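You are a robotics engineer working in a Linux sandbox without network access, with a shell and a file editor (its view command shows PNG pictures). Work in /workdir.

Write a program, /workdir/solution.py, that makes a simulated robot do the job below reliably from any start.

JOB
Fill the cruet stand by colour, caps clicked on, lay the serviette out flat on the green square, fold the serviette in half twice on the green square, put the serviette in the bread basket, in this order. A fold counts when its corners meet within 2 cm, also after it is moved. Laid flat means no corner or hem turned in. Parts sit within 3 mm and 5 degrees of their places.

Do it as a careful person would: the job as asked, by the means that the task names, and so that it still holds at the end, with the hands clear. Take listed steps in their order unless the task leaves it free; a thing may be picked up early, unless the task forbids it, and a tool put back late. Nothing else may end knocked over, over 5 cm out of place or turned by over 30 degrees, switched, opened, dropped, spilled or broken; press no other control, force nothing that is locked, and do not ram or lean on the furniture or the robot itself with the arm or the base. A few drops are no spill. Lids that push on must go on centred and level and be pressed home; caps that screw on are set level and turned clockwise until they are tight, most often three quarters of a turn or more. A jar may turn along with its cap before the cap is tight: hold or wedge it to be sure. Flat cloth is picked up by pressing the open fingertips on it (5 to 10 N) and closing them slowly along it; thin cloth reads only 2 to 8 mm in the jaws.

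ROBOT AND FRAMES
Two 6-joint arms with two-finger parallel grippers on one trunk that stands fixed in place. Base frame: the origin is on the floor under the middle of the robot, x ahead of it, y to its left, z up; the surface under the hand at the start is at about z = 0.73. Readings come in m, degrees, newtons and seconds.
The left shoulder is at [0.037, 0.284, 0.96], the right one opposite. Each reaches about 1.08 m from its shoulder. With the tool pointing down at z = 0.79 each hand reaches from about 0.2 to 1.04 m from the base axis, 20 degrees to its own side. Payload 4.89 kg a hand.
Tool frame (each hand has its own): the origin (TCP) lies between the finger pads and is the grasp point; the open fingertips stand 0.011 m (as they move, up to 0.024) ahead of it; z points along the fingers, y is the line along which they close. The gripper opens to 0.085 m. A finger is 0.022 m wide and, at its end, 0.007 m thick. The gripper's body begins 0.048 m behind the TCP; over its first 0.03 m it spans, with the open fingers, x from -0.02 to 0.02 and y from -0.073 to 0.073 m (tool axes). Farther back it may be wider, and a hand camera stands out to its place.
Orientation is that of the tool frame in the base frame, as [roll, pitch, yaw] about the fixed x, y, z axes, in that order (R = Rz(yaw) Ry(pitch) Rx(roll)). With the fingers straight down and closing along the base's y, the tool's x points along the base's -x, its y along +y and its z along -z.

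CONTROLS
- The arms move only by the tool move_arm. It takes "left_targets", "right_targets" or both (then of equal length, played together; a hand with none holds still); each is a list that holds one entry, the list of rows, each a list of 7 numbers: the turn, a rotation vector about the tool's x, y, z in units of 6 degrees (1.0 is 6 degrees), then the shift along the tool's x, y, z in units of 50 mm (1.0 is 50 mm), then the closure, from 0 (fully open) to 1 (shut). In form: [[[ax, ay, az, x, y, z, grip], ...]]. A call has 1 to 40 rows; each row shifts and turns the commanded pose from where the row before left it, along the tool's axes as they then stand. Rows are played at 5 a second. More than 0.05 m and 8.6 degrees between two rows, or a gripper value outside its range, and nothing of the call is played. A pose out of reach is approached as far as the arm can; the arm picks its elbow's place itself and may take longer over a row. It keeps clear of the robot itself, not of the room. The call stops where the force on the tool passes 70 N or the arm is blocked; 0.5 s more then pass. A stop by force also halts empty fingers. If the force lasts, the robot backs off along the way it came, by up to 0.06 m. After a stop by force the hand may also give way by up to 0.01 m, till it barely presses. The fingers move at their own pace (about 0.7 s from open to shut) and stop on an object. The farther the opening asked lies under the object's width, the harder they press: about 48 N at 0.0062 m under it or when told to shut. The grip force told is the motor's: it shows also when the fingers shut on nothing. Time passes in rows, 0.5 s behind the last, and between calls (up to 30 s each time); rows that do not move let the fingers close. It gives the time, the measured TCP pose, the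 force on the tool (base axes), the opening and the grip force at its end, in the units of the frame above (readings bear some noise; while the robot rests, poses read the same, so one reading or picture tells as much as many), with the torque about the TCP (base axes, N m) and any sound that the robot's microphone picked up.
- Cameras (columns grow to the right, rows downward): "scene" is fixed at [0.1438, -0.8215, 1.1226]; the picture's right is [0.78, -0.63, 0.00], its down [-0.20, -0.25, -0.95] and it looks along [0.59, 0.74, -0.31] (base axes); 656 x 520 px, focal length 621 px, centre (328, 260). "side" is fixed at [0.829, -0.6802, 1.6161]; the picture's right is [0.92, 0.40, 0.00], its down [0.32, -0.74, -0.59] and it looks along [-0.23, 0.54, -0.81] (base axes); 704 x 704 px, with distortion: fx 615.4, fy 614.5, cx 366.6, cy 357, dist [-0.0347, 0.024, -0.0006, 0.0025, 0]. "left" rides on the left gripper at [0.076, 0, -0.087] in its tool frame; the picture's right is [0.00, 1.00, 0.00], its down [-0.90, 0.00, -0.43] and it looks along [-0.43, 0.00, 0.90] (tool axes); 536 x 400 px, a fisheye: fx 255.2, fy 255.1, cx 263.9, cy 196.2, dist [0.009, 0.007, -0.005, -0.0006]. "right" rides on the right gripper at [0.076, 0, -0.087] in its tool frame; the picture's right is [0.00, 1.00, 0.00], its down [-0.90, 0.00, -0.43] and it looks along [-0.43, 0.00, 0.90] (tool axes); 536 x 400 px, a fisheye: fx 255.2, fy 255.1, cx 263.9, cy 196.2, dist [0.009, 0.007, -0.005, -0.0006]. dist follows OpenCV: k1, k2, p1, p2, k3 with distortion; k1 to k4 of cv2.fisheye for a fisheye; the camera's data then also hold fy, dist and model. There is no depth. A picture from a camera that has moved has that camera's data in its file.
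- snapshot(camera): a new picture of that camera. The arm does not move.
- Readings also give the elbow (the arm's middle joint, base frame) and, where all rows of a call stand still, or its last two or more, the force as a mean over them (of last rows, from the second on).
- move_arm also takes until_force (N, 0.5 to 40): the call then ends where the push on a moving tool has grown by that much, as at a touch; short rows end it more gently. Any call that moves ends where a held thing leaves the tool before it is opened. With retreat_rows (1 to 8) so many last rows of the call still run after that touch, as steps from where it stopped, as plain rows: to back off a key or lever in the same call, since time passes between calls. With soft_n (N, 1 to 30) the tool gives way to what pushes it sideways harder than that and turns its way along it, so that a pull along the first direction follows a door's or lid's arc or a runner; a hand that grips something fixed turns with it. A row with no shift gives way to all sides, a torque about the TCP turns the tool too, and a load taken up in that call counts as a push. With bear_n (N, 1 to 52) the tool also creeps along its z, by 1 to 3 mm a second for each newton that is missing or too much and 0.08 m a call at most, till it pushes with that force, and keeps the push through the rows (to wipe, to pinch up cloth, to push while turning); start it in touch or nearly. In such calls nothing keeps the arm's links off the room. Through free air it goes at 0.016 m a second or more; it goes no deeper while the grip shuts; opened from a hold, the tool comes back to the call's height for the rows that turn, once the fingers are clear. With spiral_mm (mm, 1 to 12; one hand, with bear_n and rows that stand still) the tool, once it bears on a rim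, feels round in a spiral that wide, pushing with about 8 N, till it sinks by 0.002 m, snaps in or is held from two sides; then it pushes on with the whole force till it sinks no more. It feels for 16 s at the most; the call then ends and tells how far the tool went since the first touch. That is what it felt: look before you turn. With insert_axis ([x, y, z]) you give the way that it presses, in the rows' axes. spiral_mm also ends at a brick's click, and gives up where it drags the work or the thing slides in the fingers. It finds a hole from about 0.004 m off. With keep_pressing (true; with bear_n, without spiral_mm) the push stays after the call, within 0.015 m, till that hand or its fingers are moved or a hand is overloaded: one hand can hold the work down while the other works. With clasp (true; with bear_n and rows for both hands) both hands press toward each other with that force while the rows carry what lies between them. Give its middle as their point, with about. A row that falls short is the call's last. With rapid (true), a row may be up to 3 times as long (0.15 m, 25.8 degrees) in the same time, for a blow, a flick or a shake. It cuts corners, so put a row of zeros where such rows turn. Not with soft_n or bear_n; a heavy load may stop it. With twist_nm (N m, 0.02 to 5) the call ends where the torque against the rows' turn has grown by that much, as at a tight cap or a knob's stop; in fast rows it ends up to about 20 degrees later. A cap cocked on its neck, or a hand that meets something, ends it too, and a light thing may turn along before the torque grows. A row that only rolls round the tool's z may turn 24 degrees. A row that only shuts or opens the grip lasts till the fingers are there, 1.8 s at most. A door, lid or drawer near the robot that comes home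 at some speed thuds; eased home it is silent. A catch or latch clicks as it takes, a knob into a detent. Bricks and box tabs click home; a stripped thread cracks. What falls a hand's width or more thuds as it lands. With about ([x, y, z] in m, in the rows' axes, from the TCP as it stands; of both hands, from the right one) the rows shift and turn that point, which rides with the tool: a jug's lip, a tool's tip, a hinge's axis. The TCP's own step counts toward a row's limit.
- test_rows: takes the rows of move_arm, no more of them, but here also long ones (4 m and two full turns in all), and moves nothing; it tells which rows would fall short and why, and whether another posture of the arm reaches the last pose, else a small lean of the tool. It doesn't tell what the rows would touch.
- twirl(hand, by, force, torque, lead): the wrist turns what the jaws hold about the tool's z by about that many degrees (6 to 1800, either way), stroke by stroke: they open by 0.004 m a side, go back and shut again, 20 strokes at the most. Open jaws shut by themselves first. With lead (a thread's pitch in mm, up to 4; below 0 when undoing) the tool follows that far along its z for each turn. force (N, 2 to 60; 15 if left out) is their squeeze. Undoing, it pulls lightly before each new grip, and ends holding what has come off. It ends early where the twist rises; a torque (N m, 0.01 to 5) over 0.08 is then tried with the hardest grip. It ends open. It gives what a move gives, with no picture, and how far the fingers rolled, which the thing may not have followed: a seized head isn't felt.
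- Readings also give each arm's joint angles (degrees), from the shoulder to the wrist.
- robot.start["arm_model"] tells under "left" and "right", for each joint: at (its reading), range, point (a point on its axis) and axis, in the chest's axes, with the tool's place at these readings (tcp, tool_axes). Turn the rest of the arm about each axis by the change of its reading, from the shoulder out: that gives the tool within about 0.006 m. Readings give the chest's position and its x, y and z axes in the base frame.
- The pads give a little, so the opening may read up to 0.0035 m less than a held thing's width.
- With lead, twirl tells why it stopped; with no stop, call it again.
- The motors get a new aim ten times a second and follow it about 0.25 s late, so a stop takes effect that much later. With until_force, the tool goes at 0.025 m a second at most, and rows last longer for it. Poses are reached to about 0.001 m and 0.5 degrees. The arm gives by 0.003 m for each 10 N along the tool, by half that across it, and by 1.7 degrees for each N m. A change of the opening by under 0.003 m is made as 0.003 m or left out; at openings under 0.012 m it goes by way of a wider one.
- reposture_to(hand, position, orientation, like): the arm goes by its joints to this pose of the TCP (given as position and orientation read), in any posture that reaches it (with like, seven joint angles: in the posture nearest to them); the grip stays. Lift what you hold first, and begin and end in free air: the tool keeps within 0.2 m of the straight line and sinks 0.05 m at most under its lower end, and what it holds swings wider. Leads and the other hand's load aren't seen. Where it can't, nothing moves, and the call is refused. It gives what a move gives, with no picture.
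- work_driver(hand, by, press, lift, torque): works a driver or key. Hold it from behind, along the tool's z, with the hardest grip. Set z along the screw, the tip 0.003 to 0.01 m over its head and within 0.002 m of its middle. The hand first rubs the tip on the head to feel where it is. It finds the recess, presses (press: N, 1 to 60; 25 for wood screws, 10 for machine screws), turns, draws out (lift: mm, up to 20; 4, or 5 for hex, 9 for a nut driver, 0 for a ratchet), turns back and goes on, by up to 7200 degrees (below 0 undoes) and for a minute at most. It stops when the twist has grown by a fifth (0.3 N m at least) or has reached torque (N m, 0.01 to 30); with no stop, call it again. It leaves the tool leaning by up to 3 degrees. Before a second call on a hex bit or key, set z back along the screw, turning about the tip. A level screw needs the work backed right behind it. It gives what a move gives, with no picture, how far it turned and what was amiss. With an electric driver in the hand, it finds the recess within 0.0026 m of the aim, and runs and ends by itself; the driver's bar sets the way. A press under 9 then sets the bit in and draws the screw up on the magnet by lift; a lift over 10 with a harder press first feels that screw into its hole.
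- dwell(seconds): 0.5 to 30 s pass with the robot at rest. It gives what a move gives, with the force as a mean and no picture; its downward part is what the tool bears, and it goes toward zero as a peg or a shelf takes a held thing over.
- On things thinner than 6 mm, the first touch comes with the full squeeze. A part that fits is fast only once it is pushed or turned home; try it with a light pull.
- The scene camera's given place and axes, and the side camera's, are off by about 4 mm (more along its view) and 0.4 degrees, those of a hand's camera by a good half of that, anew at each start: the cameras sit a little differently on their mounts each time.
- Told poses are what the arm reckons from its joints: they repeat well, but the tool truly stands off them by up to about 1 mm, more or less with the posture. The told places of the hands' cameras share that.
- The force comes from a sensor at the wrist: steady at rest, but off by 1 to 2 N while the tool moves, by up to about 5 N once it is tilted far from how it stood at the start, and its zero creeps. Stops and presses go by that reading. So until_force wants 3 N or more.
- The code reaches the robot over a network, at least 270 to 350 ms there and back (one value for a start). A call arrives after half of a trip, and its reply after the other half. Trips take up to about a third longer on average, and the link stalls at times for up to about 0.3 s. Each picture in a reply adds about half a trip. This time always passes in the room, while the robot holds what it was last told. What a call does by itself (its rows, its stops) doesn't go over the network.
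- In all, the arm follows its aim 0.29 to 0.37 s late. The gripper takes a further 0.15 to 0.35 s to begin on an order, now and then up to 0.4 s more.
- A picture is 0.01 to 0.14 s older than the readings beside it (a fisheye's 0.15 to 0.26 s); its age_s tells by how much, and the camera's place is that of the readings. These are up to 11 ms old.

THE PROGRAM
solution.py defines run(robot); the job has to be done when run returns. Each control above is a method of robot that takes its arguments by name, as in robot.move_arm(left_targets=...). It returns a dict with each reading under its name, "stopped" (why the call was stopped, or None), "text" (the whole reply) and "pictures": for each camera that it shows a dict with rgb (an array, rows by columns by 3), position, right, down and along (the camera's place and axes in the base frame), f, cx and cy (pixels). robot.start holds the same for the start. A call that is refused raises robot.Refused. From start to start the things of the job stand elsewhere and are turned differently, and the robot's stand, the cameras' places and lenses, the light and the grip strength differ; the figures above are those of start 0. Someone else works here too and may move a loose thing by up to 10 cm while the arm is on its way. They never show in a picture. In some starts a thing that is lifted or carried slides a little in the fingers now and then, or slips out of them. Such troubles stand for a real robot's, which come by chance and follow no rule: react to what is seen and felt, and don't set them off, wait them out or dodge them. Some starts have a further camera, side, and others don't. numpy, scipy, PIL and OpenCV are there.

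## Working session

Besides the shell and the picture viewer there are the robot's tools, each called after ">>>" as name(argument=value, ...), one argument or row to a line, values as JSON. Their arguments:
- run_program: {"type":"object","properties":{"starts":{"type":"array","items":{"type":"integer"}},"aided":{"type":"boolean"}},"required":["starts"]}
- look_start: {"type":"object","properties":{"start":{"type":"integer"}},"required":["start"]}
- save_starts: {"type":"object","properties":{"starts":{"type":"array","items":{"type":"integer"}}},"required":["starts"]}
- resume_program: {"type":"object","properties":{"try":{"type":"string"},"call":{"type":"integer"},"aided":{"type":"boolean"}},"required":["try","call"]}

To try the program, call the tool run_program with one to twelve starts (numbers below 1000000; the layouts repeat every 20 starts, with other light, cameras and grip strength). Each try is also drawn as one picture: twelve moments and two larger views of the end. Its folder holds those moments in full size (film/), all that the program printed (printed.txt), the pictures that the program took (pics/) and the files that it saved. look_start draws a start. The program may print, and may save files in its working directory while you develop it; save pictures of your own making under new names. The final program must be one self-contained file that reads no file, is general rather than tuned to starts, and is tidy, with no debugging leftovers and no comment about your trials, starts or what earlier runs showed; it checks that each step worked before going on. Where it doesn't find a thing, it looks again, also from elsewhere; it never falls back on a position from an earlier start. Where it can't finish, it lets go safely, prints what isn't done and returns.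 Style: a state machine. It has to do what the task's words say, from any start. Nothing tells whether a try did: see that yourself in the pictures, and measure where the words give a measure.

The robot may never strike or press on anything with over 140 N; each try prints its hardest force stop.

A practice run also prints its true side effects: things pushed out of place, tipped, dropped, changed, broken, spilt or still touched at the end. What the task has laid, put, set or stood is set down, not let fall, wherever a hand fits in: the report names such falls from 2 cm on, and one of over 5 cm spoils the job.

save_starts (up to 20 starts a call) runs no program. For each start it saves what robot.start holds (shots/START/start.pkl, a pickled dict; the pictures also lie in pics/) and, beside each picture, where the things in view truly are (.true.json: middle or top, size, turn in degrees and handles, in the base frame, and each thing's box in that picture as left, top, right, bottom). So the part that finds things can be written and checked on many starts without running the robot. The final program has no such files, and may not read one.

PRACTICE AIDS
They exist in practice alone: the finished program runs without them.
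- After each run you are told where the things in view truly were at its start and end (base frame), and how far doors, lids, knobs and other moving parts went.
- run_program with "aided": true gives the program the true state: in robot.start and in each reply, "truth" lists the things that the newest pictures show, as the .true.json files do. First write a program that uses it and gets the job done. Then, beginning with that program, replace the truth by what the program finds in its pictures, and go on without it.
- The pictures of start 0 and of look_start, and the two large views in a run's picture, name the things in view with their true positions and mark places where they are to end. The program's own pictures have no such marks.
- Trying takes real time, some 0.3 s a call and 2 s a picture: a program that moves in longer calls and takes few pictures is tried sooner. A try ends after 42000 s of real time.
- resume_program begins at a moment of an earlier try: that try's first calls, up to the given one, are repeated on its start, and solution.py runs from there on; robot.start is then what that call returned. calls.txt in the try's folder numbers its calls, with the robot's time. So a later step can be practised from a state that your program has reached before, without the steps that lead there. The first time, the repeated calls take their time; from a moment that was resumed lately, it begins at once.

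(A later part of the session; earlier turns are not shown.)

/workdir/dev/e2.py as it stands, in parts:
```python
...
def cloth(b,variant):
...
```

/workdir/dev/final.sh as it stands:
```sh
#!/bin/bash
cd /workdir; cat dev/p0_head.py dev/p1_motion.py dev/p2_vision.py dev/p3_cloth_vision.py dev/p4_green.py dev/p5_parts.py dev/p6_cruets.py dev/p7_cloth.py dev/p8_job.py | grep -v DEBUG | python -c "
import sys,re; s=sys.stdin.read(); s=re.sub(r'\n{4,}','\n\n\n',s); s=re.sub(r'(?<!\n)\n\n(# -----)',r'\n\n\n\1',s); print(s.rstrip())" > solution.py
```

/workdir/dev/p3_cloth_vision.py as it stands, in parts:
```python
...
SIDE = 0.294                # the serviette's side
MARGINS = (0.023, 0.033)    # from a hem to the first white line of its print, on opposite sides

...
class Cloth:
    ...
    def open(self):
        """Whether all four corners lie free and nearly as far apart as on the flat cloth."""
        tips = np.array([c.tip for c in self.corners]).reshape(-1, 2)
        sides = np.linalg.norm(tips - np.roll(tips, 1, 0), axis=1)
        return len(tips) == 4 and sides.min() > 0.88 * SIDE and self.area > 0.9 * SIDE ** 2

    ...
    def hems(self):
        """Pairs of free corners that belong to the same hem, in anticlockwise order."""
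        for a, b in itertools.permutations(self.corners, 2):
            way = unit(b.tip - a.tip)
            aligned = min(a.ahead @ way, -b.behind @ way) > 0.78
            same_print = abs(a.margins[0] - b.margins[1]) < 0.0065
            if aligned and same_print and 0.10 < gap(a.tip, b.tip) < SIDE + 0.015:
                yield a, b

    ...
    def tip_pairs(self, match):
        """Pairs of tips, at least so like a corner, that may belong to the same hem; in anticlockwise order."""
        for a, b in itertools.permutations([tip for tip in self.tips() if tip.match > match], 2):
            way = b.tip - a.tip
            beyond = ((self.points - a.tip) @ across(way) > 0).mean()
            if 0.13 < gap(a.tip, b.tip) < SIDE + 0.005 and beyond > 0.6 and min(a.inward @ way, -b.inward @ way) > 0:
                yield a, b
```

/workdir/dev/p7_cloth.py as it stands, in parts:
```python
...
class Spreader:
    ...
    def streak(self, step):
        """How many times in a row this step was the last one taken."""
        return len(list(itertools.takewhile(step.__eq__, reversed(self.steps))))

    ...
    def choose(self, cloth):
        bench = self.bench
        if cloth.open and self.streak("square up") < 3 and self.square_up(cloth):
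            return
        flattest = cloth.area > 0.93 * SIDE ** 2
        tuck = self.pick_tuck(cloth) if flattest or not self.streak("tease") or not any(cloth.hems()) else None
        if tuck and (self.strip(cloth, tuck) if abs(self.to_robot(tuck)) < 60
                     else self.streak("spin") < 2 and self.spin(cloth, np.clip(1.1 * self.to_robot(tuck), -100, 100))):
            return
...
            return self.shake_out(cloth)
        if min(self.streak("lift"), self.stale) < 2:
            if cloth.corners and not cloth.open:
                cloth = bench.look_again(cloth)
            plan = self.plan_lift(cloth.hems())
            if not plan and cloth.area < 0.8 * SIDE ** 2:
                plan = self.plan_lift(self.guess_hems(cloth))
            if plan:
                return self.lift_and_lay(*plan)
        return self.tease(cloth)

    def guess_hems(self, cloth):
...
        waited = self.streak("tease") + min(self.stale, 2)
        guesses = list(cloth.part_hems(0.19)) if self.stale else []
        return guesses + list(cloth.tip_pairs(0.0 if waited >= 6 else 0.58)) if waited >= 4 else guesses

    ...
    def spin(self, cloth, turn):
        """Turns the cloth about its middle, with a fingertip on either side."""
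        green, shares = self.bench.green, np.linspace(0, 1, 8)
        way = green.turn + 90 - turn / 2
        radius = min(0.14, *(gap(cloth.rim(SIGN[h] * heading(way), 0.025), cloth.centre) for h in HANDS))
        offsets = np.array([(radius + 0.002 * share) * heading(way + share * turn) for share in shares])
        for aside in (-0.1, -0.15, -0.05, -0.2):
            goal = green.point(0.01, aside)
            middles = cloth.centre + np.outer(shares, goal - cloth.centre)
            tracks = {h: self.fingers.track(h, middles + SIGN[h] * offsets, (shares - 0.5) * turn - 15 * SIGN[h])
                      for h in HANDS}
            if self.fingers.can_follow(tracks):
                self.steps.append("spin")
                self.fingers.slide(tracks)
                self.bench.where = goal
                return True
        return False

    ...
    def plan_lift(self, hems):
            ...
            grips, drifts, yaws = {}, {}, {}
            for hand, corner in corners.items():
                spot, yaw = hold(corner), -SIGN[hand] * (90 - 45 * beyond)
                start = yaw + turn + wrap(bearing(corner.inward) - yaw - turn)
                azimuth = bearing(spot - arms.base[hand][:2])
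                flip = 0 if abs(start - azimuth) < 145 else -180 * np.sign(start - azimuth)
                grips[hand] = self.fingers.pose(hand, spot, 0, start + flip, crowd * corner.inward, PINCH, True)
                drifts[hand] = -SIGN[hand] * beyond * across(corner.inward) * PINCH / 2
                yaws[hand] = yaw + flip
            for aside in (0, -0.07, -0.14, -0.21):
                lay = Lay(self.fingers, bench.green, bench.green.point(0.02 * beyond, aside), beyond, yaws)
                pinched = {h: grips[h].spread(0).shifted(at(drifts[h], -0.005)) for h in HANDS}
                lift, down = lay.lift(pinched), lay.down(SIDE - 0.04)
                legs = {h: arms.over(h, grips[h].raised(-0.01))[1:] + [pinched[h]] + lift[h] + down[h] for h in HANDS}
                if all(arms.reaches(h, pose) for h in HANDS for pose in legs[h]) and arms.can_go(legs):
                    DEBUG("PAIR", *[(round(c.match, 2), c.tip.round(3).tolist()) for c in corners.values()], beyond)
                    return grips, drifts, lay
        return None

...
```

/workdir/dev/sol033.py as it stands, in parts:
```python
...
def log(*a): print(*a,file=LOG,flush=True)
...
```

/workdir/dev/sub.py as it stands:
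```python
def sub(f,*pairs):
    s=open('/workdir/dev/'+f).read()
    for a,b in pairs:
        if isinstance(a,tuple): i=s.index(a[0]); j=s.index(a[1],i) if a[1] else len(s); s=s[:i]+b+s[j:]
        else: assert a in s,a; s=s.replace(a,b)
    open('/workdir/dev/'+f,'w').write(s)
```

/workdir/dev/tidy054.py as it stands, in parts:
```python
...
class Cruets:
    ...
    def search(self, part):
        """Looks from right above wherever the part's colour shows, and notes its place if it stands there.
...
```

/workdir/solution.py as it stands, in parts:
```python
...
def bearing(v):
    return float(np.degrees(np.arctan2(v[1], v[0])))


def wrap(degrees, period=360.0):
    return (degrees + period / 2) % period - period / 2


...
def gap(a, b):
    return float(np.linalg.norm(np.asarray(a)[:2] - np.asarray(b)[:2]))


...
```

View /tmp/a.png

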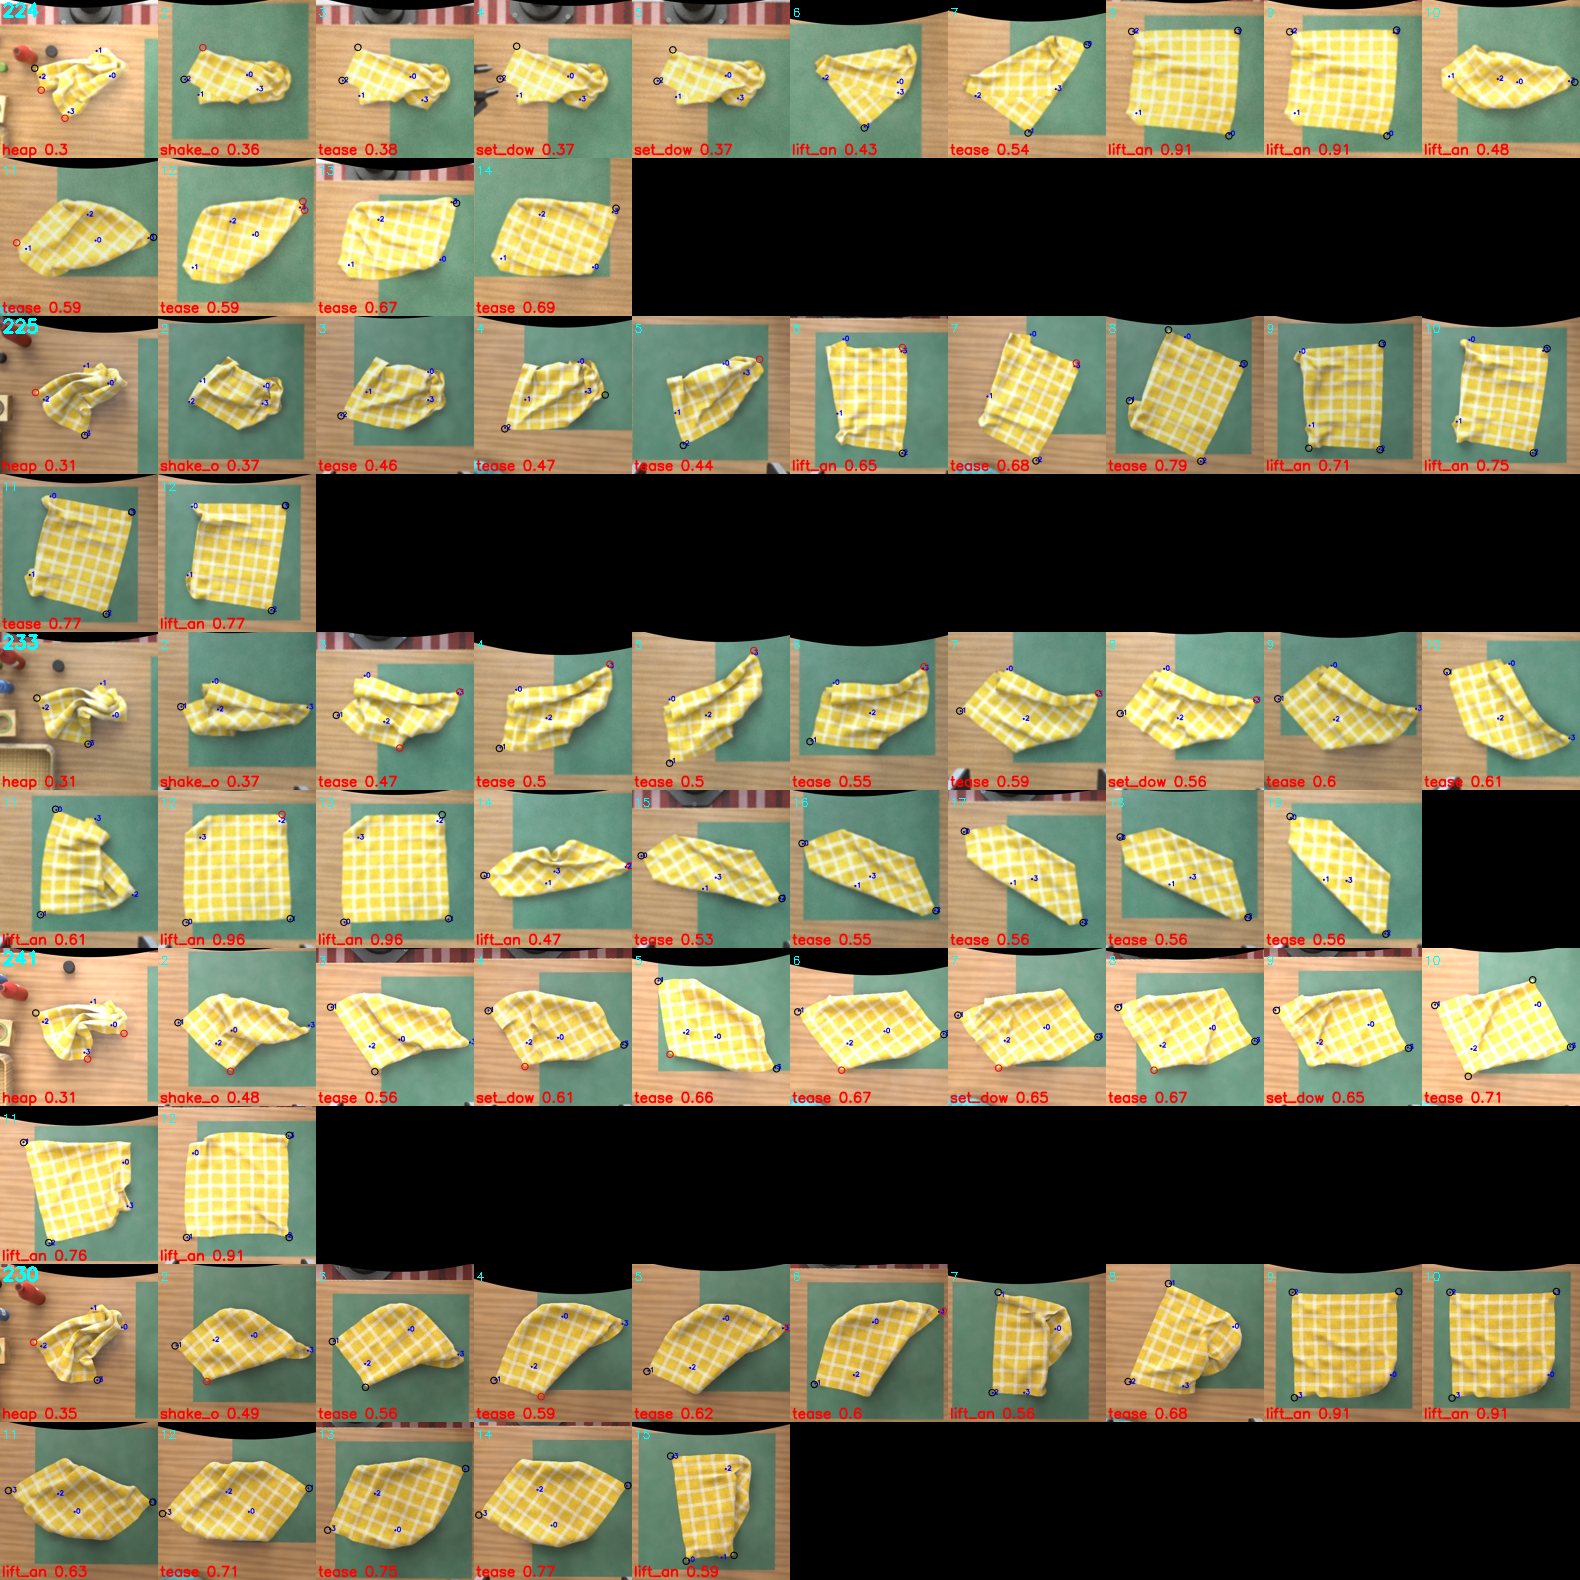

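```bash
cd /workdir; cat > /tmp/near.py <<'E'
import re,glob,numpy as np
rows=[]
for f in sorted(glob.glob('/workdir/runs/0[345]*/log.txt')):
    L=open(f).read().split('\n')
    for i,l in enumerate(L):
        if l.startswith('DO lift_and_lay'):
            seq=[]
            for m in L[i+1:i+14]:
                if m.startswith(('DO','LOOK')): break
                g=re.search(r'L(\[.*?\]) F(\[.*?\]) w\S+ R(\[.*?\]) F(\[.*?\])',m)
                if g: seq.append([np.array(eval(x)) for x in g.groups()])
            if len(seq)>=2:
                a,fa,b,fb=seq[1]; u=(a-b)[:2]; d=np.linalg.norm(u); u/=d
                top=[(round(np.linalg.norm((s[0]-s[2])[:2]),3),round(s[1][:2]@(s[0]-s[2])[:2]/np.linalg.norm((s[0]-s[2])[:2]),1)) for s in seq[2:3]]
                rows.append((d,round(fa[:2]@u,1),round(fb[:2]@u,1),top,f.split('/')[-2],l[-4:]))
for r in sorted(rows)[:42]: print('%.3f'%r[0],*[str(x).replace('np.float64','') for x in r[1:]])
print(len(rows), [ (round(r[0],3),r[1],r[2],r[4]) for r in rows if r[0]>0.12 and r[1]>4 and r[2]<-4])
E
python /tmp/near.py; grep -n "hand on the other\|on the robot" runs/0*/log.txt runs/0*/printed.txt | cut -c1-200 | head -20
```

```text
0.064 14.0 -14.9 [] 055_start224 l 57
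0.068 5.2 -5.9 [] 055_start224 l 41
0.086 1.8 0.6 [((0.06), (0.9))] 055_start240  177
0.101 1.0 -0.7 [] 055_start236  114
0.102 1.2 1.7 [((0.072), (-1.0))] 033_start179  323
0.106 -0.5 0.0 [((0.103), (-2.2))] 055_start229  164
0.106 0.6 -0.2 [((0.086), (0.7))] 033_start175  551
0.107 1.1 -2.5 [((0.078), (-1.8))] 033_start176  375
0.108 -0.3 0.3 [((0.086), (-1.2))] 033_start170  235
0.111 0.7 1.2 [((0.089), (1.5))] 033_start175  524
0.111 0.8 1.1 [((0.087), (1.0))] 033_start175  506
0.112 0.1 1.1 [((0.086), (1.1))] 033_start171  466
0.112 0.4 -0.7 [((0.091), (0.8))] 033_start175  488
0.112 0.1 -0.5 [((0.088), (0.2))] 033_start178  416
0.125 0.2 0.2 [((0.105), (0.7))] 033_start172  290
0.128 0.3 0.3 [((0.103), (-0.1))] 055_start220  151
0.129 -0.3 -0.5 [] 033_start169  303
0.130 -0.8 -0.3 [((0.105), (-0.6))] 033_start169  435
0.130 0.6 0.4 [((0.106), (-0.4))] 033_start169  453
0.131 -2.4 -1.0 [((0.112), (-1.9))] 033_start177  243
0.131 -0.5 -0.8 [((0.112), (-0.9))] 045_start181  137
0.132 -0.1 0.3 [((0.117), (0.3))] 033_start172  313
0.139 0.1 0.3 [] 055_start241  104
0.142 0.7 0.9 [((0.126), (0.5))] 033_start171  388
0.143 -0.6 -0.0 [((0.122), (1.0))] 055_start225 l 59
0.144 -0.8 -0.2 [((0.121), (-0.0))] 055_start233  114
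0.148 0.4 0.2 [] 055_start241 l 78
0.149 0.3 -0.3 [((0.133), (0.1))] 055_start230 l 68
0.149 -2.0 -0.6 [((0.129), (-2.8))] 033_start177  184
0.150 -0.4 -0.1 [((0.134), (0.1))] 045_start185 l 33
0.151 -0.5 1.1 [((0.13), (-0.3))] 033_start174  408
0.152 -0.7 -0.1 [] 055_start233 l 79
0.154 0.5 0.7 [((0.136), (-0.1))] 055_start230  156
0.157 0.1 -0.1 [((0.141), (-0.7))] 045_start196 l 33
0.158 -0.6 0.9 [((0.139), (-1.5))] 055_start228 l 67
0.161 -0.4 -1.1 [((0.145), (-0.1))] 048_start218  172
0.161 -0.9 -0.9 [] 033_start171  373
0.163 -0.3 -0.4 [((0.143), (-0.1))] 033_start171  337
0.163 -0.9 0.5 [((0.15), (-1.4))] 045_start187 l 35
0.165 -0.1 -0.1 [((0.146), (-0.3))] 045_start186 l 33
0.166 -0.5 0.6 [((0.14), (0.1))] 055_start240  111
0.167 -0.4 0.3 [((0.151), (-1.0))] 055_start227  140
174 []
runs/014_start20/log.txt:108:#84 t1853 c180.6 mv {'until_force': 3} stopped in row 4 (left hand): the force on the tool changed by as much as was asked (hand on the other arm); the commanded pose now 
runs/055_start224/log.txt:67:#51 t756 c123.3 mv  stopped in row 4 (left hand): the force on the tool passed its limit at 87 N (the readings are from after the stop) (hand on the other arm); the comman
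```

```bash
cd /workdir; for d in runs/055_start*; do grep "LOOK\|^DO\|LIFT" $d/log.txt | awk -v d=$d '/LOOK/{for(i=1;i<=NF;i++) if($i ~ /^A0/){a=$i; h=$(i+2); n=$2}; p=1; next} p&&h>0{ if($0 !~ /LIFT hem/) print d,n,a,h,$0; p=0}'; done; grep -A3 "LOOK 1[01]\|LOOK 9" runs/055_start225/log.txt | grep -v "^#" | cut -c1-140; grep -c test_rows runs/055_start225/log.txt; grep test_rows runs/055_start225/log.txt | cut -c1-260 | tail -8
```

```text
runs/055_start225 9 A0.0623 2 LIFT guess [(3, 26), (0, 34)]
runs/055_start225 10 A0.0657 1 DO tease call 130
runs/055_start225 11 A0.0682 1 LIFT guess [(3, 27), (0, 34)]
runs/055_start225 12 A0.0682 1 LIFT guess [(3, 27), (0, 37)]
runs/055_start229 2 A0.0426 1 DO tease call 31
runs/055_start229 4 A0.0486 1 DO tease call 49
runs/055_start229 8 A0.0745 2 DO spin call 101
runs/055_start229 9 A0.0752 2 DO strip call 110
runs/055_start230 3 A0.0491 1 DO tease call 40
runs/055_start230 7 A0.0495 1 DO tease call 89
runs/055_start233 1 A0.0263 1 DO shake_out call 20
runs/055_start240 10 A0.0562 1 DO tease call 99
runs/055_start240 11 A0.0540 1 LIFT guess [(2, 10), (1, 54)]
runs/055_start240 14 A0.0874 4 DO shake_out call 146
runs/055_start240 16 A0.0337 1 DO tease call 167
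LOOK 9 lift_an A0.0623 3 2 open False flat False f2 False f4 False box [0.282 0.22 ] 2 -0.011 0.023 pic 112
TRUE 0.71 0.755 [[592,124,732],[797,151,731],[862,345,738],[575,345,743]] sides [222, 207, 205, 287] diags 349 295
--
LOOK 10 lift_an A0.0657 2 1 open False flat False f2 False f4 False box [0.282 0.231] -8 -0.009 0.018 pic 130
TRUE 0.75 0.756 [[548,168,734],[775,133,731],[861,344,738],[578,373,744]] sides [207, 230, 228, 285] diags 359 311
DO tease call 130
--
LOOK 11 tease A0.0682 2 1 open False flat False f2 False f4 False box [0.284 0.238] -14 -0.007 0.021 pic 137
TRUE 0.77 0.755 [[541,196,733],[759,138,731],[866,350,738],[588,414,743]] sides [223, 226, 238, 285] diags 360 325
5
#59 t829 c135.2 test_rows   every row is in reach
#97 t1525 c220.6 test_rows   every row is in reach
#115 t1906 c266.1 test_rows   every row is in reach
#140 t2338 c325.6 test_rows   every row is in reach
#158 t2726 c371.7 test_rows   every row is in reach
```

```bash
cd /workdir/dev; python - <<'E'
from sub import sub
sub('p3_cloth_vision.py',("if aligned and same_print and 0.10 < gap","if aligned and same_print and SHORTEST_HEM < gap"),
("if 0.13 < gap(a.tip, b.tip) < SIDE + 0.005 and beyond","if SHORTEST_HEM < gap(a.tip, b.tip) < SIDE + 0.005 and beyond"),
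("MARGINS = (","SHORTEST_HEM = 0.135        # corners that lie closer leave no room for two hands\nMARGINS = ("))
sub('p7_cloth.py',
("""            if not plan and cloth.area < 0.8 * SIDE ** 2:
""","""            if not plan and self.present_hem(cloth):
                return
            if not plan and cloth.area < 0.8 * SIDE ** 2:
"""),
("""    def guess_hems(self, cloth):
""","""    def present_hem(self, cloth):
        \"\"\"Turns the cloth so that a free hem, which the hands couldn't take, runs across before the robot.\"\"\"
        turns = [wrap(90 - bearing(a.tip - b.tip), 180) for a, b in cloth.hems()]
        return turns and cloth.area > 0.5 * SIDE ** 2 and not self.streak("spin") and self.spin(cloth, min(turns, key=abs))

    def guess_hems(self, cloth):
"""),
("""        offsets = np.array([(radius + 0.002 * share)""","""        if radius < 0.085:
            return False
        offsets = np.array([(radius + 0.002 * share)"""),
("""                yaws[hand] = yaw + flip
""","""                yaws[hand] = yaw + flip
            if gap(grips["left"].p, grips["right"].p) < 0.1:
                continue
"""))
E
cat final.sh; ./final.sh; cd ..; python -c "import solution"; awk 'length>125' solution.py; grep -n "DEBUG\|open(" solution.py; sed -n '/    def choose/,/    def square_up/p' solution.py; sed -n '/    def spin/,/    def strip/p' solution.py
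```

```text
#!/bin/bash
cd /workdir; cat dev/p0_head.py dev/p1_motion.py dev/p2_vision.py dev/p3_cloth_vision.py dev/p4_green.py dev/p5_parts.py dev/p6_cruets.py dev/p7_cloth.py dev/p8_job.py | grep -v DEBUG | python -c "
import sys,re; s=sys.stdin.read(); s=re.sub(r'\n{4,}','\n\n\n',s); s=re.sub(r'(?<!\n)\n\n(# -----)',r'\n\n\n\1',s); print(s.rstrip())" > solution.py
552:    def open(self):
    def choose(self, cloth):
        bench = self.bench
        if cloth.open and self.streak("square up") < 3 and self.square_up(cloth):
            return
        flattest = cloth.area > 0.93 * SIDE ** 2
        tuck = self.pick_tuck(cloth) if flattest or not self.streak("tease") or not any(cloth.hems()) else None
        if tuck and (self.strip(cloth, tuck) if abs(self.to_robot(tuck)) < 60
                     else self.streak("spin") < 2 and self.spin(cloth, np.clip(1.1 * self.to_robot(tuck), -100, 100))):
            return
        if self.stale > (20 if self.best > 0.8 * SIDE ** 2 else 15) or bench.hand_for(bench.where) == "right":
            return self.shake_out(cloth)
        if min(self.streak("lift"), self.stale) < 2:
            if cloth.corners and not cloth.open:
                cloth = bench.look_again(cloth)
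            plan = self.plan_lift(cloth.hems())
            if not plan and self.present_hem(cloth):
                return
            if not plan and cloth.area < 0.8 * SIDE ** 2:
                plan = self.plan_lift(self.guess_hems(cloth))
            if plan:
                return self.lift_and_lay(*plan)
        return self.tease(cloth)

    def present_hem(self, cloth):
        """Turns the cloth so that a free hem, which the hands couldn't take, runs across before the robot."""
        turns = [wrap(90 - bearing(a.tip - b.tip), 180) for a, b in cloth.hems()]
        return turns and cloth.area > 0.5 * SIDE ** 2 and not self.streak("spin") and self.spin(cloth, min(turns, key=abs))

    def guess_hems(self, cloth):
        """What may be a hem; the longer dragging has freed none, the bolder the guess."""
        waited = self.streak("tease") + min(self.stale, 2)
        guesses = list(cloth.part_hems(0.19)) if self.stale else []
        return guesses + list(cloth.tip_pairs(0.0 if waited >= 6 else 0.58)) if waited >= 4 else guesses

    def square_up(self, cloth):
    def spin(self, cloth, turn):
        """Turns the cloth about its middle, with a fingertip on either side."""
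        green, shares = self.bench.green, np.linspace(0, 1, 8)
        way = green.turn + 90 - turn / 2
        radius = min(0.14, *(gap(cloth.rim(SIGN[h] * heading(way), 0.025), cloth.centre) for h in HANDS))
        if radius < 0.085:
            return False
        offsets = np.array([(radius + 0.002 * share) * heading(way + share * turn) for share in shares])
        for aside in (-0.1, -0.15, -0.05, -0.2):
            goal = green.point(0.01, aside)
            middles = cloth.centre + np.outer(shares, goal - cloth.centre)
            tracks = {h: self.fingers.track(h, middles + SIGN[h] * offsets, (shares - 0.5) * turn - 15 * SIGN[h])
                      for h in HANDS}
            if self.fingers.can_follow(tracks):
                self.steps.append("spin")
                self.fingers.slide(tracks)
                self.bench.where = goal
                return True
        return False

    def strip(self, cloth, tuck):
```

```bash
cd /workdir; cp solution.py dev/tidy056.py; mkdir -p dev/v056; cp dev/p[0-8]_*.py dev/v056/; wc -l solution.py
```

```text
2231 solution.py
```

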